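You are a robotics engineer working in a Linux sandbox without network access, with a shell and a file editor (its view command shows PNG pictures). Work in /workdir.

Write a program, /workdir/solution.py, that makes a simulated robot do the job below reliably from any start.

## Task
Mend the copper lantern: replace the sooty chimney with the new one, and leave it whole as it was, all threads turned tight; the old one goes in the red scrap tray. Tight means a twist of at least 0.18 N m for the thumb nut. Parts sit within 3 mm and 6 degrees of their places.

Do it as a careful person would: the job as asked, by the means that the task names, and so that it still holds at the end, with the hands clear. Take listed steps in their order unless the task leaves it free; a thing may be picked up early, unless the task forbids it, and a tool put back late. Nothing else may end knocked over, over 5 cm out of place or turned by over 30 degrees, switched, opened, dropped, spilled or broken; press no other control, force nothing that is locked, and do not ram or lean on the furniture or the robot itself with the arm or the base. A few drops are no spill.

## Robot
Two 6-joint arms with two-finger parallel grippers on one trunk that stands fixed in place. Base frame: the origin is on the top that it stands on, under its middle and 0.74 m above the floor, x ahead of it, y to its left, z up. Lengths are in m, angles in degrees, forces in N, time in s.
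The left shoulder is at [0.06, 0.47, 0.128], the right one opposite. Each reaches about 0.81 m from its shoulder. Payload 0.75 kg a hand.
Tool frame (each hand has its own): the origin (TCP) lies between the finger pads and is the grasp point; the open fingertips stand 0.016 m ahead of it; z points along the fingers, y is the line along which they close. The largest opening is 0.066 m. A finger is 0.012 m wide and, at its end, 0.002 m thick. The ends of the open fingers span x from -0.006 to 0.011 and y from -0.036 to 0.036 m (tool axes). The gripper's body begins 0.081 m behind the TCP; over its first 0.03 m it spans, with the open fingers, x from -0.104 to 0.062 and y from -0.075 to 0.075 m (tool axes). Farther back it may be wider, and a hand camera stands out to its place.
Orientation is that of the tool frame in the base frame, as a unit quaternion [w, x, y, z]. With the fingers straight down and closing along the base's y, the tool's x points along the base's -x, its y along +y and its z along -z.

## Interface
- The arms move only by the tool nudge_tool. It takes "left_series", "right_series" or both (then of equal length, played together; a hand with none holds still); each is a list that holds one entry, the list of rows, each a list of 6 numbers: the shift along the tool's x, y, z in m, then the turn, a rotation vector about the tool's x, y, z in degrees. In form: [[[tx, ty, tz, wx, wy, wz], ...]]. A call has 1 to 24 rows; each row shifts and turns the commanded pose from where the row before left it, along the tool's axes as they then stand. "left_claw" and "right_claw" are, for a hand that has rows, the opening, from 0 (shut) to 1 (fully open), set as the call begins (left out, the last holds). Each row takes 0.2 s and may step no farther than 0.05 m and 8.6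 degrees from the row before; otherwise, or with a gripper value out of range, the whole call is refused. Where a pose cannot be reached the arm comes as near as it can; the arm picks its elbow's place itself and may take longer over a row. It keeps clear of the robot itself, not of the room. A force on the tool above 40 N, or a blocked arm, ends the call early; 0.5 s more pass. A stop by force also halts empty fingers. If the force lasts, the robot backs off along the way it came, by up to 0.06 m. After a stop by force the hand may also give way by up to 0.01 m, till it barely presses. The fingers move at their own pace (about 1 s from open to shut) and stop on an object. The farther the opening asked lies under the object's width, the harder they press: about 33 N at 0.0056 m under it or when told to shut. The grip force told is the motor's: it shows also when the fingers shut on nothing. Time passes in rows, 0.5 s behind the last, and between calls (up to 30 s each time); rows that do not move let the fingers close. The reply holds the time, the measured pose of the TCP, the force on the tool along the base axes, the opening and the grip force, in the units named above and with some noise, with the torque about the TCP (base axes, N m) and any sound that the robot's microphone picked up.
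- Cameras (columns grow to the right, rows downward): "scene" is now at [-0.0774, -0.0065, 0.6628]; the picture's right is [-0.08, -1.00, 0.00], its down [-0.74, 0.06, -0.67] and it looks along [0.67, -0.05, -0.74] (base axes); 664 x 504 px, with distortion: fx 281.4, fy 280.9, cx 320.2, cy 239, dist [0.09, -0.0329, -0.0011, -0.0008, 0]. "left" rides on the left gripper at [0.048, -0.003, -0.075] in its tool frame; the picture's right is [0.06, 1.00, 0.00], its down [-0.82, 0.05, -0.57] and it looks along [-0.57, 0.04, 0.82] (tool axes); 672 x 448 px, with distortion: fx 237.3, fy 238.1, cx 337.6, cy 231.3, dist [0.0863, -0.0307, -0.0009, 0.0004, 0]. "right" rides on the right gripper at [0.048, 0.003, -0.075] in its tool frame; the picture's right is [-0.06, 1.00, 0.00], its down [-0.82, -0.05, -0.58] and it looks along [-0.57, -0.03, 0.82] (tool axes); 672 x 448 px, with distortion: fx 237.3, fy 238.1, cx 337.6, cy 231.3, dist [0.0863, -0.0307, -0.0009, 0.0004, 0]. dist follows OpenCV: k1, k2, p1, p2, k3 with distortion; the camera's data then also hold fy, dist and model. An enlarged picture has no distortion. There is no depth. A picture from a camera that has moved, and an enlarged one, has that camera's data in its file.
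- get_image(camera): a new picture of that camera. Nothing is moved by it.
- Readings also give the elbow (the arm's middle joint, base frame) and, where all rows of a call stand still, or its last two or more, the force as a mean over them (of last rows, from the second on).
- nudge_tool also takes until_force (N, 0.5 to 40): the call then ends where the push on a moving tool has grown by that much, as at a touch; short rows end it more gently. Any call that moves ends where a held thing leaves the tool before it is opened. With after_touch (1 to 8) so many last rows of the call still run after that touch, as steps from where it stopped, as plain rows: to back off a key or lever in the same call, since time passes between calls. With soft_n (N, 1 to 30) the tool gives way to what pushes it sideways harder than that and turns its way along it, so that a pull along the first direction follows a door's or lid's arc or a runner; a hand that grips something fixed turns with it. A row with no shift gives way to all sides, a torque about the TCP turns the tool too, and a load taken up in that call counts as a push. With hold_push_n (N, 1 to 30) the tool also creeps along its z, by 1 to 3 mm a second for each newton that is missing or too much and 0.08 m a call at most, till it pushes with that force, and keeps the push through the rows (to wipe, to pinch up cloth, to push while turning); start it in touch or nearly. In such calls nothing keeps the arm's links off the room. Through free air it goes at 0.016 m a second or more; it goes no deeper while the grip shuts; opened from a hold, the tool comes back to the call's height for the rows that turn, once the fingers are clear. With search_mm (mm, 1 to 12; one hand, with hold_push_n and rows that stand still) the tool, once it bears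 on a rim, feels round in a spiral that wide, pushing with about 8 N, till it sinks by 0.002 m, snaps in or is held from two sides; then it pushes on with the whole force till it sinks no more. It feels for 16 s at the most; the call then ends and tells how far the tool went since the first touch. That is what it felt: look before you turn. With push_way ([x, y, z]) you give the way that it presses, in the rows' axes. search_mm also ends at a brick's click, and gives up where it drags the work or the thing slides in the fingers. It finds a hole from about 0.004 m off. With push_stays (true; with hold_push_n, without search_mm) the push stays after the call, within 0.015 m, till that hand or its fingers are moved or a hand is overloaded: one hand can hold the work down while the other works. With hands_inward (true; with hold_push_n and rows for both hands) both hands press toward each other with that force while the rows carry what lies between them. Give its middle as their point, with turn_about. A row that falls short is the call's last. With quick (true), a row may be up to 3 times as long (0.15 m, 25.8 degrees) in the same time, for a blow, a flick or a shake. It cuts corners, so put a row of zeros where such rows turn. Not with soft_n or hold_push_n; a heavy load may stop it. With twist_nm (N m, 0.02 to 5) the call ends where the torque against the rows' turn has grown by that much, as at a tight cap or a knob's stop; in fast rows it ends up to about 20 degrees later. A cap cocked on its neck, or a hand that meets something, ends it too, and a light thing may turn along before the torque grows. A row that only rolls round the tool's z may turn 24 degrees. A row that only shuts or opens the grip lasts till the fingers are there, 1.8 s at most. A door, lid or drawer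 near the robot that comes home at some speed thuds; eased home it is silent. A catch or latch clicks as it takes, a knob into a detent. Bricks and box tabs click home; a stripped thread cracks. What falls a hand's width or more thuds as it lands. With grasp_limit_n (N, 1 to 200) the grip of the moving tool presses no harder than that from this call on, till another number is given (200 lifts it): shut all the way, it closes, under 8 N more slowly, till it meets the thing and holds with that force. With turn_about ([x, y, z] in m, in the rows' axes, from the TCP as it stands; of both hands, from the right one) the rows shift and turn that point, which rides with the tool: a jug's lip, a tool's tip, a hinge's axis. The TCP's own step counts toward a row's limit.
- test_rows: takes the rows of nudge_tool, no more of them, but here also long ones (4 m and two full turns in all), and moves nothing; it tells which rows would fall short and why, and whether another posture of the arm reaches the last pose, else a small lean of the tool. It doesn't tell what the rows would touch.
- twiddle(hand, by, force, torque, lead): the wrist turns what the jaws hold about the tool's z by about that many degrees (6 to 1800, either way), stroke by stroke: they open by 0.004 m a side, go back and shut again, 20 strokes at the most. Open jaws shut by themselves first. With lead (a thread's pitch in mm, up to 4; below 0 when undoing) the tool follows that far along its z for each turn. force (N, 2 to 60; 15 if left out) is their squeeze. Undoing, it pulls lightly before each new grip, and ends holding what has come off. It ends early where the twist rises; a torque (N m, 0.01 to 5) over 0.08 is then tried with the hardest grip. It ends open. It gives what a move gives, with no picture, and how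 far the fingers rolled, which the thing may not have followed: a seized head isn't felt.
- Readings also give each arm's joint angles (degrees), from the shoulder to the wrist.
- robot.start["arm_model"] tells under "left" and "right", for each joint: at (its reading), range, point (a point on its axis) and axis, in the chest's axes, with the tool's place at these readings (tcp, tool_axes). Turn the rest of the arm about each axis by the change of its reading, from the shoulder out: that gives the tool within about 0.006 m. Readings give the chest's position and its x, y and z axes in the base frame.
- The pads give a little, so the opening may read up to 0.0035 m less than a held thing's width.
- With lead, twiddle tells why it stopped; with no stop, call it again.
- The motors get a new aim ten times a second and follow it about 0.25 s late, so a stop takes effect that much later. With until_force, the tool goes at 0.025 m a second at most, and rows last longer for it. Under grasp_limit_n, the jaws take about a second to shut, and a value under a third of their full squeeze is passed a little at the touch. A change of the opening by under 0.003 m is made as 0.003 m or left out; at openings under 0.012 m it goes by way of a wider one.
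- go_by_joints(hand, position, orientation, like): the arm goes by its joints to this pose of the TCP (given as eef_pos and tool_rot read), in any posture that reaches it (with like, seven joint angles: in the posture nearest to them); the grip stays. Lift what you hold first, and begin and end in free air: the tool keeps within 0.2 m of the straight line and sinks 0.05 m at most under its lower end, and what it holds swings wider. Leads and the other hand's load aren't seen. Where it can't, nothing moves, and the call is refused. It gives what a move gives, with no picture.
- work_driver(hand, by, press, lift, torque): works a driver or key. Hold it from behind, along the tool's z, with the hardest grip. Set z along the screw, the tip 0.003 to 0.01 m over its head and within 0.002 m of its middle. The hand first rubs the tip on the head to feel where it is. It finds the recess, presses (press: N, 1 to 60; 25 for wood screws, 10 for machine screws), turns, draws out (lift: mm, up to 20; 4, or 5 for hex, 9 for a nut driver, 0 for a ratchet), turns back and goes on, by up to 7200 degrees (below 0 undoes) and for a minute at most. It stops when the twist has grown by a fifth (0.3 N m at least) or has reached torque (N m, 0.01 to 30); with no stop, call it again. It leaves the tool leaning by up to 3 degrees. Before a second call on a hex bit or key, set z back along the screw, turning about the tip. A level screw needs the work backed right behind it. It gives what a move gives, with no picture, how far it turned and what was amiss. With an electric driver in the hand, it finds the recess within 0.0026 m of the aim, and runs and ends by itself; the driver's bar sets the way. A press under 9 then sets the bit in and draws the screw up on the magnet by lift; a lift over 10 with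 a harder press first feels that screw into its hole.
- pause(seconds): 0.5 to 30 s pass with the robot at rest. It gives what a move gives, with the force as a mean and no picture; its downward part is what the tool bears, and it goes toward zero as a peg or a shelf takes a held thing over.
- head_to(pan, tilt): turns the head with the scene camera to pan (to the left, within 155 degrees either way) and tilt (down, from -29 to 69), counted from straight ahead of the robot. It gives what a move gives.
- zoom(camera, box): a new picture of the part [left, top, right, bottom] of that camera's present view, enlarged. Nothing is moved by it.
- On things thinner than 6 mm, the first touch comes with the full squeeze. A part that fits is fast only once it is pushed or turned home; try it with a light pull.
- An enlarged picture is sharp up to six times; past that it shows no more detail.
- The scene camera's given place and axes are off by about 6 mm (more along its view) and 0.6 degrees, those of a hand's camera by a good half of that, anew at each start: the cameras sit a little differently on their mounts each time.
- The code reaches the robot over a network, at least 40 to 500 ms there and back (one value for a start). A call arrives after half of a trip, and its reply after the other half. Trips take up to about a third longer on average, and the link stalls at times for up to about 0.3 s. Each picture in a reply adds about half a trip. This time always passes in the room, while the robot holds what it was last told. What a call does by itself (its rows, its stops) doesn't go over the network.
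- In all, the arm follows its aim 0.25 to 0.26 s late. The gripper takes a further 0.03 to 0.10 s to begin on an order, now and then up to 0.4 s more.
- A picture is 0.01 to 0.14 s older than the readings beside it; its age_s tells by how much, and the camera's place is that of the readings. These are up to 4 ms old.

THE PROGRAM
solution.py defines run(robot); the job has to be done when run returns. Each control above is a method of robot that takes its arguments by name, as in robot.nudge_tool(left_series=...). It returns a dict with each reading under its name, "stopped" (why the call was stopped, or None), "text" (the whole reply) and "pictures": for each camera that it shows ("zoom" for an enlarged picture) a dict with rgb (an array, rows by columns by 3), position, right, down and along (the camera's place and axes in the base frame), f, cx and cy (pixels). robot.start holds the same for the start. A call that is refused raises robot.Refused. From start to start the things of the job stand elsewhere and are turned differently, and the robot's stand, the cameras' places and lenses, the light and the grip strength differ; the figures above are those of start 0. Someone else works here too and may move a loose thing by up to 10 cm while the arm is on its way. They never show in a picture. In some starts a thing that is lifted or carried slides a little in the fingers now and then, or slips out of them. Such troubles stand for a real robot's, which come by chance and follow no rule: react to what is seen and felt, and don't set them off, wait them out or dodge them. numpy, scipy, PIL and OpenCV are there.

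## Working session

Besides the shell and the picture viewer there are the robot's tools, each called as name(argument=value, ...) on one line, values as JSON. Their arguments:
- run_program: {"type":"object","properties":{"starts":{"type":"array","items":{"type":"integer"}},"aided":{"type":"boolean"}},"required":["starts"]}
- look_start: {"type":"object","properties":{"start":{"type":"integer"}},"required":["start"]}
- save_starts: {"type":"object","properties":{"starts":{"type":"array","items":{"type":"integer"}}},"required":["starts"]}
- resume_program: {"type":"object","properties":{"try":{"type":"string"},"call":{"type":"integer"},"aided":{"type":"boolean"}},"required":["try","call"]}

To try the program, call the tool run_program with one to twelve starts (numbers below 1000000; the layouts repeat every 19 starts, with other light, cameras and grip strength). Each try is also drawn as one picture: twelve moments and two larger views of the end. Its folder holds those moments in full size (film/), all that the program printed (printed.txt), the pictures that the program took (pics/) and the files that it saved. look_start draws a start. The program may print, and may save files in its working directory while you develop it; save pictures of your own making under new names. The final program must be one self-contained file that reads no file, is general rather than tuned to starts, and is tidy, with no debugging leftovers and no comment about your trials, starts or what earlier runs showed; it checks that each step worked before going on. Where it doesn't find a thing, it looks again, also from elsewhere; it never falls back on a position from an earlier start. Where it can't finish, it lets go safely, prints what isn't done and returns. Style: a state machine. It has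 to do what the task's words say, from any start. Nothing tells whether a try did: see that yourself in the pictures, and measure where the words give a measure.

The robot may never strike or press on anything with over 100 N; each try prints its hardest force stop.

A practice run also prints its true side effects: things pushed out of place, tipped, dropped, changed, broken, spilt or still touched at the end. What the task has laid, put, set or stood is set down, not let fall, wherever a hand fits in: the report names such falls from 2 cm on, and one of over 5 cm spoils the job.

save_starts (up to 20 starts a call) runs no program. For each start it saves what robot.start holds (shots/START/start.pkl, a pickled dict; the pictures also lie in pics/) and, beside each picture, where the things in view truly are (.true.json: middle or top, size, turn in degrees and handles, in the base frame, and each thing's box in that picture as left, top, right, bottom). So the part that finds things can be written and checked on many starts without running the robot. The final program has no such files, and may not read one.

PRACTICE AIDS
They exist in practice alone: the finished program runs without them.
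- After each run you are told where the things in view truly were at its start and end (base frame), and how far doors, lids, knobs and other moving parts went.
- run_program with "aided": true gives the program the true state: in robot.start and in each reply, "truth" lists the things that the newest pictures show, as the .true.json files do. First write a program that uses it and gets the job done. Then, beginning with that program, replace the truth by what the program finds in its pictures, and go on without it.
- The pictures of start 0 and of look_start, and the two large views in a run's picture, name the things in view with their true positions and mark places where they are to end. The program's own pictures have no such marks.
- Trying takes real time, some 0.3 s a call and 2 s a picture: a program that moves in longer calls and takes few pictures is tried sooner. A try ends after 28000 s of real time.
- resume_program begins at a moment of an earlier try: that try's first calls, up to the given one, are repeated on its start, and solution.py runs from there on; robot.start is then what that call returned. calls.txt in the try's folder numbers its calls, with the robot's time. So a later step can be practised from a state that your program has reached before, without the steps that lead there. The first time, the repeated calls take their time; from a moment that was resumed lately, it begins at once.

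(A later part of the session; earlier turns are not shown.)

```bash
cd /workdir && wc -l src/*.py && grep -n "regrip" src/*.py; cat full.py; cat dev/limit
```

```text
   85 src/a_geom.py
  123 src/b_shapes.py
  194 src/c_vision.py
  224 src/d_arm.py
  201 src/e_world.py
  497 src/f_hand.py
  377 src/g_job.py
 1701 total
src/g_job.py:207:        self.regrip = self.hand.held is not None
import sys; sys.path[:0]=['/workdir/dev']
from h import *
def run(robot):
    robot,J=resume(robot)
    try: J.run(State.DECIDE if J.ready else State.PREPARE)
    except Exception: flush('end'); print(traceback.format_exc()[-1500:])
1900
```

```bash
cd /workdir && cat src/g_job.py
```

```text
from f_hand import *
# ----------------------------------------------------------------------------
# The job
# ----------------------------------------------------------------------------

MOST_STEPS, MOST_TRIES = 160, 5


class State(Enum):
    PREPARE = auto()
    SURVEY = auto()
    UNLOAD = auto()
    DECIDE = auto()
    DRAW_NEAR = auto()
    TAKE_OFF = auto()
    SET_ASIDE = auto()
    SCRAP = auto()
    PUT_ON = auto()
    RUN_DOWN = auto()
    TIGHTEN = auto()
    PUT_BACK = auto()
    CHECK = auto()
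    RECOVER = auto()
    GIVE_UP = auto()
    END = auto()


class Job:
    """The state machine. Each state is a method that gives the next state; most go back to DECIDE."""

    def __init__(self, robot):
        self.robot, self.world = robot, World()
        self.head = Camera(robot, "scene")
        self.hand, other = (Hand(robot, name, self.world) for name in ("right", "left"))
        self.hand.other, other.other = other, self.hand
        self.ready = False
        self.home = None
        self.tightened = []
        self.troubles = Counter()

    def run(self, state=State.PREPARE):
        steps = 0
        while state is not State.END:
            steps += 1
            try:
                state = getattr(self, state.name.lower())() if steps < MOST_STEPS else self.give_up()
            except (Trouble, self.robot.Refused) as trouble:
                print(f"{state.name}: {trouble}")
                self.troubles[str(trouble)] += 1
                hopeless = self.troubles[str(trouble)] >= MOST_TRIES or sum(self.troubles.values()) >= 5 * MOST_TRIES
                state = State.GIVE_UP if hopeless else State.RECOVER

    # States

    def prepare(self):
        """Takes both arms out of the head's view, finds the board and readies the arm that is nearer to it."""
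        hands = self.hand, self.hand.other
        for hand in hands:
            self.park(hand)
        boards = (find_board(self.turn_head(pan)) for pan in (0, -35, 35))
        self.world.board = next((board for board in boards if board is not None), None)
        if self.world.board is None:
            raise Trouble("the work board is not in sight")
        self.hand = min(hands, key=lambda hand: norm(hand.chain.shoulder - self.world.board[:3, 3]))
        self.hand.resync()
        self.hand.calibrate()
        self.ready = True
        return State.SURVEY

    def survey(self):
        """Finds all loose things anew: with the head, and what that misses with the hand's camera from several sides."""
        world, hand, foot = self.world, self.hand, self.world.foot
        self.park(hand)
        sought = [part for part in world.parts if (part.base is None or part.doubted) and part is not hand.held]
        strays = [part for part in sought if part.entry and (not part.known or part.base is foot)]
        for part in sought:
            part.put(None)
        search = Search(world, self.head)
        seen = [part for part in sought if search.find(part)]
        if foot.known and not hand.held:
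            self.inspect(seen)
            for part in strays:
                self.seek_in_lantern(part)
        for x in (0.0, 0.17, -0.17):
            if not all(part.known for part in sought):
                self.overlook(apply(world.board, [x, 0, 0]), 0.33, 0.13)
                search = Search(world, hand, hand.fingers(hand.tool, hand.width))
                for part in sought:
                    if not part.known:
                        search.find(part)
        if world.old.known and world.old.base is None and world.in_tray(apply(world.old.pose, CHIMNEY.middle)):
            world.old.put(inv(world.tray.pose) @ world.old.pose, world.tray)
        for part in sought:
            if not part.known and part is not world.old:
                raise Trouble(f"the {part.name} is nowhere to be seen")
        return State.UNLOAD if hand.held else State.DECIDE

    def unload(self):
        self.set_aside()
        return State.SURVEY

    def decide(self):
        world, held = self.world, self.hand.held
        self.glance()
        part, in_the_way = self.next_part()
        slack = self.next_slack()
        if held and (in_the_way or held not in (part, world.old)):
            return State.SET_ASIDE
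        if held:
            return State.PUT_ON if held is part else State.SCRAP
        if (part or slack) and not self.handy(world.foot.pose, 32 * MM):
            return State.DRAW_NEAR
        if in_the_way:
            return State.TAKE_OFF
        if world.old.known and world.old.base is not world.tray:
            return State.SCRAP
        if self.next_high():
            return State.RUN_DOWN
        if part:
            return State.PUT_ON
        if slack:
            return State.TIGHTEN
        return State.PUT_BACK if self.away() else State.CHECK

    def draw_near(self):
        """Slides the lantern to a nearby free place within good reach, out of the way to the farthest thing."""
        world, hand = self.world, self.hand
        start, obstacles = world.foot.pose, hand.obstacles(world.foot)
        far = unit(max(((p.pose[:3, 3] - hand.chain.shoulder) * FLAT for p in (world.new, world.tray)), key=norm))

        def turn(shift):
            """How far the lantern may swing round as it trails the rod by which it is pulled."""
            return abs(wrap(bearing(shift) - bearing(start[:3, 0]), np.pi)) * (1 - np.exp(-norm(shift) / (ROD_X * MM)))

        def cost(shift):
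            off_line = abs(np.cross(far, start[:3, 3] + shift - hand.chain.shoulder)[2])
            return norm(shift) + 0.3 * turn(shift) ** 2 + 2 * max(0.0, 25 * MM - off_line)

        def room(place):
            joints = hand.chain.inverse(hand.at_rod(place) @ pose([0, 0, -15 * MM]))
            if joints is None:
                return 0.0
            return clearance(hand.body(joints, world.foot.opening) + [(FOOT, shifted(place, 20 * MM * UP))], obstacles)

        def free(shift):
            return (turn(shift) < 24 * DEG and self.handy(shifted(start, shift), 46 * MM) and world.inset(start[:3, 3] + shift) > 85 * MM
                    and all(room(shifted(start, share * shift)) > (4 + 9 * share) * MM for share in (1, 0.75, 0.5, 0.25)))

        shift = next(filter(free, sorted(grid(0.3, 0.3, 5 * MM), key=cost)), None)
        if shift is None:
            raise Trouble("the lantern cannot be brought within reach")
        if self.home is None:
            self.home = start
        hand.pull(shifted(start, shift))
        return State.SURVEY

    def take_off(self):
        part = self.next_part()[1][-1]
        if part.shape is NUT:
            self.tightened.clear()
            self.hand.unscrew(part)
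        return self.set_aside(part)

    def set_aside(self, part=None):
        part = part or self.hand.held
        if not self.move(part, self.spots(part)):
            raise Trouble(f"there is no way to set the {part.name} aside")
        return State.DECIDE

    def scrap(self):
        return self.deliver(self.world.old, self.tray_spots(), self.world.tray)

    def put_on(self):
        part = self.next_part()[0]
        return self.deliver(part, [part.seat], self.world.foot)

    def run_down(self):
        self.hand.run_down(self.next_high())
        return State.DECIDE

    def tighten(self):
        nut = self.next_slack()
        if self.hand.tighten(nut) < TIGHT:
            raise Trouble("a thumb nut does not come tight")
        self.tightened.append(nut)
        return State.DECIDE

    def put_back(self):
        self.hand.push(self.home)
        return State.SURVEY

    def check(self):
        """Looks the finished work over."""
        self.world.old.doubted = True
        self.survey()
        if not self.world.old.known:
            raise Trouble("the sooty chimney is nowhere to be seen")
        if self.undone():
            return State.DECIDE
        self.park(self.hand)
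        print("The lantern is mended.")
        return State.END

    def recover(self):
        """Gets clear and looks around; a part that is still held is then set down and taken anew."""
        self.hand.back_off()
        self.regrip = self.hand.held is not None
        return State.SURVEY if self.ready else State.PREPARE

    def give_up(self):
        hand = self.hand
        for step in (hand.back_off, lambda: hand.held and self.set_aside(), hand.unload, lambda: self.park(hand)):
            try:
                step()
            except (Trouble, self.robot.Refused) as trouble:
                print(f"GIVE_UP: {trouble}")
        print("Not done: " + ("; ".join(self.undone()) or "the last check") + ".")
        return State.END

    # How far the work is

    def next_part(self):
        """The lowest part that is not in its place, and the parts that have to come off the lantern for it."""
        world = self.world
        stack = [world.new, world.globe, world.cowl, world.yoke]
        for k, part in enumerate(stack + world.nuts):
            if not self.hand.seated(part):
                over = (stack + world.nuts)[k:] if part in stack else [part]
                return part, [p for p in over if p.base is world.foot]
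        return None, []

    def next_high(self):
        """A nut that sits on its rod and has yet to be run down."""
        high = [nut for nut in self.world.nuts if self.hand.seated(nut) and self.hand.above_seat(nut) > 2.2 * MM]
        return high[0] if high and not self.tightened else None

    def next_slack(self):
        """The nut to tighten next: the higher one, the other, and the first once more, as the yoke settles."""
        slack = [nut for nut in self.world.nuts if nut not in self.tightened[-1:]]
        return max(slack, key=lambda nut: self.hand.seated(nut) and nut.local[2, 3]) if len(self.tightened) < 3 else None

    def away(self):
        foot = self.world.foot
        return self.home is not None and not (foot.known and norm(gap(foot.pose, self.home)[:2]) < 25 * MM)

    def undone(self):
        world = self.world
        left = [f"the {p.name} is not in its place" for p in [world.new] + world.parts[4:] if not self.hand.seated(p)]
        left += ["the thumb nuts are not tightened"] * (self.next_slack() is not None)
        left += ["the sooty chimney is not in the tray"] * (world.old.base is not world.tray)
        return left + ["the lantern is not back where it stood"] * self.away()

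    # Looking around

    def park(self, hand):
        hand.travel(pose(hand.chain.shoulder * FLAT + [0.22, 0, 0.36], fingers_down(0)))

    def turn_head(self, pan):
        self.robot.head_to(pan=pan, tilt=55)
        self.head.lens = View(self.robot.get_image(camera="scene")["pictures"]["scene"])
        return self.head.lens

    def overlook(self, place, height, short=0.0):
        """Takes the hand to that height over a place, or that far short of it."""
        hand = self.hand
        way = (place - hand.chain.shoulder) * FLAT
        reach = np.clip(norm(way) - short, 0.15, np.sqrt(0.565 ** 2 - (height + 0.08) ** 2))
        hand.travel(pose(place + height * UP + unit(way) * reach - way, fingers_down(bearing(way))))

    def inspect(self, seen):
        """Looks at the lantern from above, and corrects the head's camera and the places it saw by what that shows."""
        hand, foot = self.hand, self.world.foot
        before = foot.pose
        self.overlook(before[:3, 3], 0.235)
        hand.look(foot, 30 * MM)
        hand.look(foot)
        error = (foot.pose - before)[:3, 3]
        self.head.error = self.head.error + error
        self.world.board = shifted(self.world.board, error)
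        for part in seen:
            if part is not foot:
                part.put(shifted(part.pose, error))

    def seek_in_lantern(self, part):
        """Notes a part as being in the lantern if the hand's camera shows it at or on the rim of its seat."""
        hand, foot = self.hand, self.world.foot
        if any(np.allclose(other.seat, part.seat) and other.shape is part.shape for other in self.world.group(foot)):
            return
        elsewhere = part.local
        view = hand.picture(apply(foot.pose @ part.seat, part.shape.points), 20 * MM)
        fits = []
        for height in (0, part.entry / 2, part.entry):
            part.put(shifted(part.seat, height * UP), foot)
            fits.append(hand.fit_part(view, part, part.pose, [2 * MM] * 3 + [1 * DEG, 1 * DEG, 3 * DEG], 4 * MM))
        T, share = max(fits, key=lambda fit: fit[1])
        if share > 0.72:
            part.put(inv(foot.pose) @ T, foot)
        else:
            part.put(elsewhere)

    def glance(self):
        """Checks with the head that the loose things which it can see stand where they were."""
        hand = self.hand
        search = Search(self.world, self.head, hand.body(hand.joints, hand.width))
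        for part in self.world.parts:
            if part.base is None and part.known and search.misses(part):
                search.find(part)

    # Moving parts

    def handy(self, place, spare):
        """Whether the hand reaches both nuts from straight above, with that much to spare, of a lantern at place."""
        return all(self.hand.chain.spare_reach(place @ nut.seat @ nut.grasp(0, 0)) > spare for nut in self.world.nuts)

    def spots(self, part):
        """Free places on the board within easy reach, the best first."""
        world = self.world
        taken = np.vstack([apply(T, shape.points) for shape, T in self.hand.obstacles(part)])
        taken = cKDTree(taken[taken[:, 2] < 0.2, :2])
        places = apply(world.board, grid(*BOARD_SIZE - 2 * (part.shape.radius * (not part.round) * 0.7 + 40 * MM), 15 * MM))
        room = taken.query(places[:, :2])[0] - np.linalg.norm(part.shape.points[:, :2], axis=1).max()
        reach = np.linalg.norm((places - self.hand.chain.shoulder) * FLAT, axis=1)
        off_lantern = np.linalg.norm((places - world.foot.pose[:3, 3]) * FLAT, axis=1)
        off_mast = np.linalg.norm(places * FLAT, axis=1)
        cost = (abs(reach - 0.37) + 6 * np.maximum(0.06 - room, 0) + 4 * np.maximum(reach - 0.48, 0)
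                + 3 * np.maximum(0.17 - off_lantern, 0) + 3 * np.maximum(0.2 - off_mast, 0))
        chosen = []
        for k in np.argsort(cost):
            if room[k] > 20 * MM and all(norm(places[k] - other) > 35 * MM for other in chosen):
                chosen.append(places[k])
        return [upright(place, self.hand.outward(pose(place))) for place in chosen[:12]]

    def tray_spots(self):
        """Places on the tray's floor, those that the board supports and that are nearest first."""
        tray = self.world.tray.pose

        def cost(place):
            place = apply(tray, place)
            return norm(place - self.hand.chain.shoulder) + 3 * max(0.0, 20 * MM - self.world.inset(place))

        return [pose(place + TRAY_FLOOR * UP) for place in sorted(grid(64 * MM, 36 * MM, 25 * MM), key=cost)[:4]]

    def move(self, part, goals, base=None):
        """Picks a part up, or sets it down if it is held, for one of these poses on base, the earlier the better.

        Gives False if no grip suits both ends of its way.
        """
        hand, world = self.hand, self.world
        leans = np.radians(range(0, 11 if world.foot in (base, part.base) else 66, 5))
        if hand.held:
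            leans = [lean for lean in [np.arctan2(-part.local[0, 2], -part.local[2, 2])] if abs(lean) < leans[-1] + 8 * DEG]
        least, plan = np.inf, None
        for lean in leans:
            cost = 3 * lean + (lean > 2 * DEG)
            if cost < least:
                here, yaw = (0.0, None) if hand.held else hand.stance(part, part.pose, lean, part.lift if part.base else 0)
                for rank, goal in enumerate(goals):
                    if cost + here + 0.3 * rank < least:
                        there, turn = hand.stance(part, base.pose @ goal if base else goal, lean, part.lift if base else 0)
                        if cost + here + 0.3 * rank + there < least:
                            least, plan = cost + here + 0.3 * rank + there, (yaw, lean, goal, turn)
        if plan:
            yaw, lean, goal, turn = plan
            if hand.held:
                hand.place(goal, turn, base)
                hand.look(part, 10 * MM)
            else:
                hand.pick(part, yaw, lean)
        return plan is not None

    def deliver(self, part, goals, base):
        """Takes a part on toward a pose on base, by way of the board if one grip won't do."""
        return State.DECIDE if self.move(part, goals, base) else self.set_aside(part)


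def run(robot):
    Job(robot).run()
```

```bash
cd /workdir && sed -i '/self.regrip = self.hand.held is not None/d' src/g_job.py && cat src/f_hand.py
```

```text
from e_world import *
# ----------------------------------------------------------------------------
# A hand: it looks, finds its way, picks, places and turns nuts
# ----------------------------------------------------------------------------

PITCH, THREAD, LEDGE = 1 * MM, 6 * MM, 5 * MM
STROKE = 300 * DEG
SNUG, TIGHT, FULL_TWIST = 0.06, 0.19, 0.235
WRIST_STIFFNESS = 0.18 / DEG


class Hand(Arm):
    known = True

    def __init__(self, robot, name, world):
        super().__init__(robot, name)
        self.world, self.held, self.other = world, None, None
        self.camera = Camera(robot, name)
        self.given = self.mount = inv(self.read) @ self.camera.lens.pose
        self.free_twists = []

    @property
    def pose(self):
        return self.tool

    # Looking

    def fingers(self, tool, width, shapes=FINGERS):
        return [(shapes[side], tool @ pose([0, side * width / 2, 0])) for side in (-1, 1)]

    def picture(self, points, margin):
        self.camera.lens.pose = self.tool @ self.mount
        view = self.camera.picture(points, margin)
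        self.given, view.pose = inv(self.read) @ view.pose, self.tool @ self.mount
        return view

    def calibrate(self):
        """Finds where the camera sits on the hand from the fingertips in its picture."""
        edges = self.fingers(self.tool, self.width, FINGER_EDGES)
        view = self.picture(np.vstack([apply(T, shape.points) for shape, T in edges]), 8 * MM)
        view.pose = self.tool @ self.given
        motion, share = view.fit(edges, [], self.tool, [4 * MM] * 3 + [0.3 * DEG] * 3, search=10 * MM)
        if share < SEEN:
            raise Trouble("the hand's camera does not show the fingertips")
        self.mount = inv(self.tool) @ inv(motion) @ view.pose

    def look(self, part, search=4 * MM):
        """Measures a standing part, the lantern or tray if it stands in one, and what the hand holds."""
        world = self.world
        base = part.base or part
        group = world.group(base)
        view = self.picture(np.vstack([p.points for p in group + [self.held] if p]), search + 4 * MM)
        if self.held:
            self.fit_held(view)
        if base is world.tray or world.cowl in group:
            group = [p for p in group if p.shape is not CHIMNEY]
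        rods_hidden = self.held is world.yoke and self.above_seat(self.held) > 2 * LEDGE
        share = self.fit_group(view, group, search, may_turn=not rods_hidden)
        if share > SEEN and not rods_hidden:
            share = self.fit_group(view, [p for p in group if p is base or not (p.play or p is part)], 2 * MM)
        if part is not base and share > SEEN:
            T, share = self.fit_part(view, part, part.pose, [2 * MM] * 3 + [0.5 * DEG, (0.5 if part.round else 3) * DEG, 3 * DEG], 6 * MM)
            part.put(inv(base.pose) @ T, base)
        if share < SEEN:
            part.doubted = True
            raise Trouble(f"the {part.name} is not where it was")
        if self.seated(part):
            part.put(part.nearest_seat(), base)
            base.put(shifted(base.pose, (T - part.pose)[:3, 3] * FLAT))

    def fit_group(self, view, group, search, may_turn=True):
        """Fits parts as one body, trying several turns. Gives the share of their edges that were found."""
        others = self.world.shapes(without=group) + self.fingers(self.tool, self.width)
        tilt_by = (0.7 * DEG + search * 1.5) * (1 if group[0] is self.world.foot else 0.3)
        spread = [search, search, 1.5 * MM + search / 6, tilt_by, tilt_by, (1 * DEG + search * 4) * may_turn]
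        if group[0] is self.world.tray:
            spread[2:5] = 0, 0, 0
        frame = pose(np.mean([apply(p.pose, p.shape.middle) for p in group], 0))
        turns = (-3, 0, 3) if may_turn and search > 6 * MM and not group[0].round else (0,)
        fits = []
        for turn in (0, 10, 20) if group[0].shape is NUT else turns:
            guess = frame @ upright([0, 0, 0], turn * DEG) @ inv(frame)
            motion, share = view.fit([(p.shape, guess @ p.pose) for p in group], others, frame, spread, search)
            fits.append((motion @ guess, share))
        motion, share = max(fits, key=lambda fit: fit[1])
        if share > SEEN:
            self.adopt(group[0], motion)
            view.pose = self.tool @ self.mount
        return share

    def adopt(self, part, motion):
        """As the part stands level at a known height, the rest of its fitted motion is the hand's error."""
        seen = inv(self.tool) @ motion @ part.pose
        self.correct(seen[:3, 3], gap(motion @ part.pose, levelled(part.pose, motion))[2:5])
        part.put(levelled(part.pose, self.tool @ seen @ inv(part.pose)))

    def fit_part(self, view, part, frame, spread, search):
        """Fits one part alone, a nut from several turns and the yoke from several tilts. Gives its pose and share."""
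        others = self.world.shapes(without=[part]) + self.fingers(self.tool, self.width)
        fits = []
        for turn in (0, -10, 10) if part.shape in (NUT, YOKE) else (0,):
            guess = part.pose @ pose(axes=rot(turn * DEG * np.eye(3)[2 if part.round else 1]))
            motion, share = view.fit([(part.shape, guess)], others, frame, spread, search)
            fits.append((motion @ guess, share - 0.03 * (turn != 0)))
        return max(fits, key=lambda fit: fit[1])

    def fit_held(self, view):
        part = self.held
        spread = [2 * MM, 0.5 * MM, 2 * MM, 1 * DEG, 3 * DEG, (5 if part.shape is NUT else 1) * DEG]
        T, share = self.fit_part(view, part, self.tool @ PINCH, spread, 6 * MM)
        if share > SEEN:
            part.put(inv(self.tool) @ T, self)

    # Finding its way

    def outward(self, place):
        return bearing(place[:3, 3] - self.chain.shoulder)

    def body(self, joints, width):
        tool, points, axes = self.chain.links(joints)
        along = unit(points[4] - points[2])
        forearm = pose(points[2], np.array([np.cross(axes[4], along), axes[4], along]).T)
        return [(PALM, tool), (FOREARM, forearm)] + self.fingers(tool, width)

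    def obstacles(self, part):
        """All that is in the way of the hand while it handles that part."""
        things = self.world.shapes(self.world.group(part) if part else ())
        robot = [(MAST, np.eye(4)), (ARM_BASE, pose(self.chain.shoulder * FLAT))]
        return things + robot + self.other.body(self.other.joints, self.other.width)

    def room(self, joints, obstacles, width):
        body = self.body(joints, width)
        if self.held:
            body.append((self.held.shape, body[0][1] @ self.held.local))
        return clearance(body, obstacles)

    def travel(self, target, opening=None):
        """Goes to a pose by a way that keeps clear of everything known."""
        self.move_on()
        start, end, obstacles = self.joints, self.joints_for(target), self.obstacles(self.held)
        width = max(self.width, opening or 0)
        levers = np.array([0.5, 0.5, 0.35, 0.2, 0.2, 0.08])
        rooms = [self.room(joints, obstacles, width) for joints in (start, end)]
        if rooms[1] < 2 * MM:
            raise Trouble("there is no room for the hand")

        def clear(a, b, wanted):
            length, gone = norm(levers * (b - a)), 0.0
            while gone < length:
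                joints = a + (b - a) * gone / length
                needed = min([wanted] + [room - 1.5 * MM + 6 * wanted * norm(levers * (joints - tip))
                                         for room, tip in zip(rooms, (start, end))])
                room = self.room(joints, obstacles, width)
                if room < needed:
                    return False
                gone += max(room - needed, 6 * MM)
            return True

        def stops(tool, joints):
            """The posture itself and others above and beside it."""
            out = unit((tool[:3, 3] - self.chain.shoulder) * FLAT)
            side = np.cross(UP, out)
            found = [joints]
            for up in (0.01, 0.04, 0.08, 0.13, 0.19, 0.25):
                for back, left in ((0, 0), (0.05, 0), (0.13, 0), (0.02, 0.06), (0.02, -0.06), (0.04, 0.13), (0.04, -0.13)):
                    place = tool[:3, 3] + up * UP - back * out + left * side
                    tries = (self.chain.inverse(pose(place, rot(-side * lean * DEG) @ tool[:3, :3])) for lean in (0, 12, 25))
                    found += [joints for joints in tries if joints is not None][:1]
            return found

        for wanted in (25 * MM, 14 * MM, 7 * MM):
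            route = [end] if clear(start, end, wanted) else None
            if route is None:
                firsts = [joints for joints in stops(self.tool, start) if clear(start, joints, wanted)]
                lasts = [joints for joints in stops(target, end) if clear(end, joints, wanted)]
                routes = sorted(([a, b, end] for a in firsts for b in lasts),
                                key=lambda r: sum(norm(levers * (q - p)) for p, q in zip([start] + r, r)))
                route = next((r for r in routes[::max(1, len(routes) // 80)] if clear(r[0], r[1], wanted)), None)
            if route:
                for last, joints in zip([start] + route, route):
                    if joints is not last:
                        self.sweep(joints, opening=opening)
                return
        raise Trouble("there is no clear way")

    def stance(self, part, place, lean, lift):
        """The cost and the yaw of the best way to grip, with that lean, a part that is at place.

        The camera faces outward if it can, but toward the lantern to put a nut on, so that it sees the rod.
        """
        obstacles = self.obstacles(part)
        options = []
        for yaw in np.arange(0, 360, 10 if part.round and tilt(place) < 0.5 else 180) * DEG:
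            tool = place @ part.grasp(yaw, lean)
            tools = [shifted(tool, 6 * MM * UP), shifted(tool, (lift + 14 * MM) * UP), self.hover(part, tool)]
            spare = min(self.chain.spare_reach(T) for T in tools)
            turn = abs(wrap(bearing(np.cross(tool[:3, 1], UP)) - self.outward(place)))
            if (12 if self.held else 18) * MM < spare < 0.35 and turn < 155 * DEG:
                if part.shape is NUT and self.held and lift:
                    turn = abs(wrap(bearing(-tool[:3, 0]) - bearing((self.world.foot.pose - place)[:3, 3]))) + 0.3 * turn
                options.append((0.2 * turn + 0.04 / spare, yaw, tools))
        best = (np.inf, 0.0)
        for cost, yaw, tools in sorted(options, key=lambda option: option[0]):
            if cost > best[0]:
                break
            room = FAR
            for joints in (self.chain.inverse(T) for T in tools):
                if room > 4 * MM:
                    room = 0 if joints is None else min(room, clearance(self.body(joints, part.opening), obstacles))
            if room > 4 * MM:
                best = min(best, (cost + max(0.0, 0.03 / room - 1.5), yaw))
        return best

    def hover(self, part, tool, above=15 * MM):
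        """The pose behind a grasp in which the fingertips stand that far above the part."""
        return tool @ pose([0, 0, -max(min(part.shape.top - part.grip, 1.7 * part.width), 8 * MM) - 2 * MM - above])

    # Picking and placing

    def creep(self, target, step=2.5 * MM, firm=3.5 * MM):
        """Inches up or down the vertical through the target. True if it got there, False if something bears."""
        way = np.sign(target[2, 3] - self.tool[2, 3])
        ahead = 0.0
        for _ in range(60):
            before, height = self.joints, self.tool[2, 3]
            left = way * (target[2, 3] - height)
            if left < 0.8 * MM:
                return True
            asked = ahead + min(step if ahead == 0 else step / 2, left)
            self.inch(pose([*target[:2, 3], height + way * asked], target))
            ahead = asked - way * (self.tool[2, 3] - height)
            if ahead > firm or (way < 0 and ahead > 1.5 * MM and self.force[2] > 9):
                break
            if ahead < 0.5 * asked:
                self.learn(before)
                ahead = 0.0
        return False

    def shut(self, part, squeeze):
        self.relax(4, opening=0, grasp_limit_n=squeeze)
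        if not self.feels(part):
            raise Trouble(f"the fingers missed the {part.name}")

    def feels(self, part):
        return abs(self.width + 0.5 * MM - part.width) < 3 * MM

    def above_seat(self, part):
        """How far the highest side of a part is above its seat."""
        miss = inv(self.world.foot.pose @ part.seat) @ part.pose
        return miss[2, 3] + (np.sin(tilt(miss)) * part.width / 2 if part.round else abs(miss[2, 0]) * ROD_X * MM)

    def seated(self, part):
        """Whether a part is in its place in the lantern, a nut anywhere on its thread."""
        return (part.base is self.world.foot and norm(gap(part.seat, part.local)[:2]) < 5 * MM
                and self.above_seat(part) < 3.3 * MM + THREAD * (part.shape is NUT))

    def seize(self, part, grasp):
        """Closes in on a part by sight and grips it; grasp() is the pose for that."""
        self.travel(self.hover(part, grasp()), part.opening)
        self.look(part, 20 * MM)
        self.settle(self.hover(part, grasp(), 3 * MM), 1.2 * MM, 2 * MM, 4)
        self.look(part)
        self.settle(grasp() @ pose([0, 0, -2 * MM]), 1.5 * MM, 3 * MM, 2)
        self.settle(grasp(), 0.8 * MM, 1 * MM, 3)
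        self.shut(part, part.squeeze)

    def at_rod(self, place):
        """The pose for gripping the nearer rod of a lantern at place, low down so that a pull does not tip it."""
        off = wrap(self.outward(place) - bearing(place[:3, 0]), np.pi)
        rod = upright(place[:3, 3], self.outward(place) - off) @ pose([-ROD_X * MM, 0, 0])
        return rod @ self.world.foot.grasp(np.clip(off, -35 * DEG, 35 * DEG), 75 * DEG)

    def pull(self, goal):
        """Draws the lantern, which is too heavy to lift, over the board to goal."""
        foot = self.world.foot
        step = inv(foot.pose) @ goal
        self.seize(foot, lambda: self.at_rod(foot.pose))
        self.slide(step)
        self.release(foot)

    def push(self, goal):
        """Pushes the lantern over the board to goal, with both open fingertips against its foot."""
        foot = self.world.foot
        step = inv(foot.pose) @ goal
        touch = upright([0, 0, 0], bearing(step[:3, 3])) @ pose([-58 * MM, 0, 26 * MM], fingers_down(0, 58 * DEG)) @ inv(PINCH)
        back = -unit(step[:3, 3])
        self.travel(foot.pose @ shifted(touch, 30 * MM * back + 15 * MM * UP), WIDEST)
        self.look(foot, 25 * MM)
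        self.settle(foot.pose @ shifted(touch, 6 * MM * back), 2 * MM, 2 * MM, 4)
        self.glide(foot.pose @ touch)
        self.slide(step)
        self.glide(shifted(self.tool, 30 * MM * foot.pose[:3, :3] @ back + 15 * MM * UP))

    def slide(self, step):
        """Takes the lantern along by step, a motion in its own frame. What the load does to the joints is not kept."""
        foot = self.world.foot
        sag, play = self.sag.copy(), self.play.copy()
        start, target = self.tool, foot.pose @ step @ inv(foot.pose) @ self.tool
        for _ in range(3):
            if norm(gap(self.tool, target)[:2]) > 7 * MM:
                self.glide(target, 5 * MM)
        self.sag, self.play = sag, play
        foot.put(levelled(foot.pose, self.tool @ inv(start)))
        self.relax()

    def pick(self, part, yaw, lean):
        spins = part.round and tilt(part.pose) < 0.5
        first = bearing(part.pose[:3, 1])
        self.seize(part, lambda: part.pose @ part.grasp(yaw + (first - bearing(part.pose[:3, 1])) * spins, lean))
        start, guided = self.tool, part.base is self.world.foot
        height = self.above_seat(part) if guided else part.lift
        part.put(inv(start) @ part.pose, self)
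        self.held = part
        if guided:
            self.creep(shifted(start, max(part.entry - height + 3 * MM, 3 * MM) * UP), 3.5 * MM, 7 * MM)
            self.look(self.world.foot, 6 * MM)
            if self.above_seat(part) < (height + part.entry) / 2 + 1 * MM:
                self.creep(start)
                self.let_go(shifted(part.seat, height * UP), self.world.foot)
                raise Trouble(f"the {part.name} does not come off")
        self.settle(shifted(start, max(part.lift - height + 10 * MM, 10 * MM) * UP), 3 * MM, 2.5 * MM, 4)

    def place(self, goal, yaw, base=None):
        """Sets the held part down at goal, a pose on base, with the hand turned by yaw in the goal's frame."""
        part, foot = self.held, self.world.foot

        def tool(height):
            grasp = inv(part.local)
            spin = yaw - bearing(np.cross(grasp[:3, 1], UP))
            spin -= 0 if part.round else wrap(spin, np.pi)
            return shifted((base.pose if base else np.eye(4)) @ goal @ upright([0, 0, 0], spin) @ grasp, height * UP)

        self.travel(tool((part.lift if base else 0) + 14 * MM))
        if base is foot:
            self.look(foot, 15 * MM)
            self.insert(tool)
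            self.let_go(upright((inv(foot.pose) @ part.pose)[:3, 3] * FLAT + goal[2, 3] * UP + THREAD * (part.shape is NUT) * UP), foot)
            return
        if base:
            self.look(base, 25 * MM)
            self.settle(tool(part.lift + 8 * MM), 2 * MM, 4 * MM, 3)
            self.glide(tool(12 * MM))
        else:
            self.fit_held(self.picture(part.points, 10 * MM))
        if self.creep(tool(-14 * MM)) or self.tool[2, 3] > tool(10 * MM)[2, 3]:
            raise Trouble(f"the {part.name} does not touch down where it should")
        stands = (inv(base.pose) if base else np.eye(4)) @ part.pose
        self.let_go(upright([*stands[:2, 3], goal[2, 3]], bearing(stands[:3, 0])), base)

    def insert(self, tool):
        """Lowers the held part into its seat, feeling around if it meets a rim; tool(height) is the pose for that.

        The yoke has a second, narrower rim to pass: the ledge where the threads end.
        """
        part, foot = self.held, self.world.foot
        rest = THREAD * (part.shape is NUT)
        rim, last_rim, misses = part.entry, LEDGE if part.shape is YOKE else part.entry, Counter()
        if part.lift > part.entry:
            self.settle(tool(part.lift + 5 * MM), 1.2 * MM, 3 * MM, 4)
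            self.settle(tool(part.entry + 10 * MM), 2 * MM, 4 * MM, 2)
        while misses[rim] < 12:
            aside = rot(UP * 2.4 * misses[rim])[:, 0] * np.sqrt(max(misses[rim] - 1, 0)) * (0.8 if rim == part.entry else 0.4) * MM
            self.settle(shifted(tool(rim + 4 * MM), aside), 0.8 * MM, 1.5 * MM, 4)
            self.look(foot)
            self.settle(shifted(tool(rim + 2.5 * MM), aside), 0.35 * MM, 1 * MM, 5)
            self.creep(shifted(tool(rim - 2 * MM), aside), 1.5 * MM)
            self.creep(shifted(tool(rest - 4 * MM), aside))
            self.look(foot)
            if self.above_seat(part) < rest + 0.45 * (last_rim - rest):
                return
            rim = last_rim if self.above_seat(part) < 2 * last_rim else part.entry
            misses[rim] += 1
            self.creep(shifted(self.tool, 3 * MM * UP), 3.5 * MM, 7 * MM)
        raise Trouble(f"the {part.name} does not go into its place")

    def let_go(self, local, base):
        """Notes where the held part now stands and releases it."""
        part, self.held = self.held, None
        part.put(local, base)
        self.relax()
        self.release(part)

    def release(self, part):
        self.relax(opening=part.opening)
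        self.glide(self.hover(part, self.tool))

    def back_off(self):
        """Gets clear after a mishap, keeping hold of a part that is still between the fingers."""
        self.take(self.robot.pause(seconds=0.5))
        if self.held and not self.feels(self.held):
            self.held.put(None)
            self.held = None
        self.resync()
        if not self.held:
            self.relax(opening=max(self.width + 10 * MM * (self.squeeze > 3), 30 * MM))
        rise = min(0.25 - self.tool[2, 3], 40 * MM + (self.held.lift if self.held else 0))
        for way in (UP if self.held else -self.tool[:3, 2], unit(UP - unit(self.tool[:3, 3] - self.chain.shoulder))):
            target = shifted(self.tool, rise * way)
            if rise > 0 and self.chain.inverse(target) is not None:
                self.glide(target, 8 * MM)
                break

    def unload(self):
        """Lowers a part that is still held onto whatever is under it, and lets go."""
        if self.held:
            self.creep(pose(self.tool[:3, 3] * FLAT, self.tool), 5 * MM, 6 * MM)
            self.let_go(self.held.pose, None)

    # Turning nuts

    def at_nut(self, nut, turn=0.0, firm=False):
        """The pose for gripping a nut on its rod: on the wrist's axis for long strokes, mid-pad for firm ones."""
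        tool = pose(nut.pose[:3, 3] + nut.grip * UP, fingers_down(self.outward(nut.pose) + turn)) @ inv(PINCH)
        return tool if firm else tool @ pose([PINCH[0, 3], 0, -1 * MM])

    def visit(self, nut):
        self.travel(self.hover(nut, self.at_nut(nut)), nut.opening)
        self.look(nut, 15 * MM)
        self.settle(self.hover(nut, self.at_nut(nut), 0), 1.5 * MM, 2 * MM, 3)
        self.look(nut)

    def grip_nut(self, nut, turn, squeeze, firm=False):
        """Rolls the open fingers round the nut to that turn, centres them on it by sight and shuts them."""
        self.roll(self.joints_for(self.at_nut(nut, turn))[5] - self.joints[5])
        T, share = self.fit_part(self.picture(nut.points, 12 * MM), nut, nut.pose, [3 * MM, 3 * MM, 0, 0, 0, 5 * DEG], 7 * MM)
        if share < SEEN:
            raise Trouble("the thumb nut is not between the fingers")
        foot = self.world.foot
        foot.put(shifted(foot.pose, (T - nut.pose)[:3, 3] * FLAT))
        self.settle(self.at_nut(nut, turn, firm), 0.8 * MM, 1.2 * MM, 4)
        self.shut(nut, squeeze)

    def turn_nut(self, nut, angle, firm=False):
        """Turns the gripped nut clockwise by angle. Gives the twist against that, with the wrist's friction."""
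        if firm:
            start, count = self.chain.forward(self.aim) @ PINCH, int(np.ceil(abs(angle) / (7 * DEG)))
            self.send([self.chain.inverse(start @ upright([0, 0, 0], angle * (k + 1) / count) @ inv(PINCH)) for k in range(count)])
        else:
            self.roll(angle)
        height = min(self.above_seat(nut) - PITCH * angle / (2 * np.pi), THREAD)
        nut.put(nut.seat @ upright(height * UP, bearing(nut.local[:3, 0]) - angle), nut.base)
        return np.sign(angle) * (self.torque[2] + WRIST_STIFFNESS * (self.aim[5] - self.joints[5])) / 2

    def unscrew(self, nut):
        """Turns a nut up to the end of its thread."""
        self.visit(nut)
        height = self.above_seat(nut)
        if height < 2 * MM:
            height = 0.0
            self.grip_nut(nut, -30 * DEG, 60, firm=True)
            self.turn_nut(nut, -60 * DEG, firm=True)
            self.relax(opening=nut.opening)
        for _ in range(max(2, int(np.ceil((THREAD + 0.6 * PITCH - height) / PITCH * 2 * np.pi / STROKE)))):
            self.grip_nut(nut, -STROKE / 2, 12)
            self.turn_nut(nut, -STROKE)
            self.relax(opening=nut.opening)
        self.leave(nut)

    def run_down(self, nut):
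        """Turns a nut down with a light grip. It stops short of the yoke, which would rock under a single nut."""
        self.visit(nut)
        height = self.above_seat(nut)
        way = THREAD if height > THREAD - 1.3 * MM else height - 0.8 * MM
        for _ in range(round(way / PITCH * 2 * np.pi / STROKE)):
            self.grip_nut(nut, STROKE / 2, 12)
            self.inch(shifted(self.tool, -0.7 * MM * UP))
            self.turn_nut(nut, STROKE / 2 - 6 * DEG)
            self.free_twists.append(self.turn_nut(nut, 6 * DEG))
            self.turn_nut(nut, STROKE / 2)
            self.relax(opening=nut.opening)
        self.leave(nut)
        if self.above_seat(nut) > THREAD - 1.3 * MM:
            raise Trouble("a thumb nut does not take on its thread")

    def tighten(self, nut):
        """Turns a nut on with a firm grip until it takes the full twist or slips in the fingers. Gives the twist reached."""
        self.visit(nut)
        for _ in range(24):
            self.grip_nut(nut, 30 * DEG, 60, firm=True)
            twists, turned, done = [SNUG], 0, False
            while turned < 60 and not done:
                step = 8 if max(twists[-2:]) < SNUG else 3
                twists.append(self.turn_nut(nut, step * DEG, firm=True) - np.median(self.free_twists))
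                turned += step
                slips = max(twists) > 0.8 * TIGHT and twists[-1] < 0.6 * max(twists)
                done = slips or np.mean(twists[-2:]) > FULL_TWIST
            self.relax()
            self.relax(opening=nut.opening)
            if done:
                break
        self.leave(nut)
        return max(twists)

    def leave(self, nut):
        self.glide(self.hover(nut, self.tool))
        self.roll(self.joints_for(self.at_nut(nut))[5] - self.joints[5])
        self.look(nut, 8 * MM)
```

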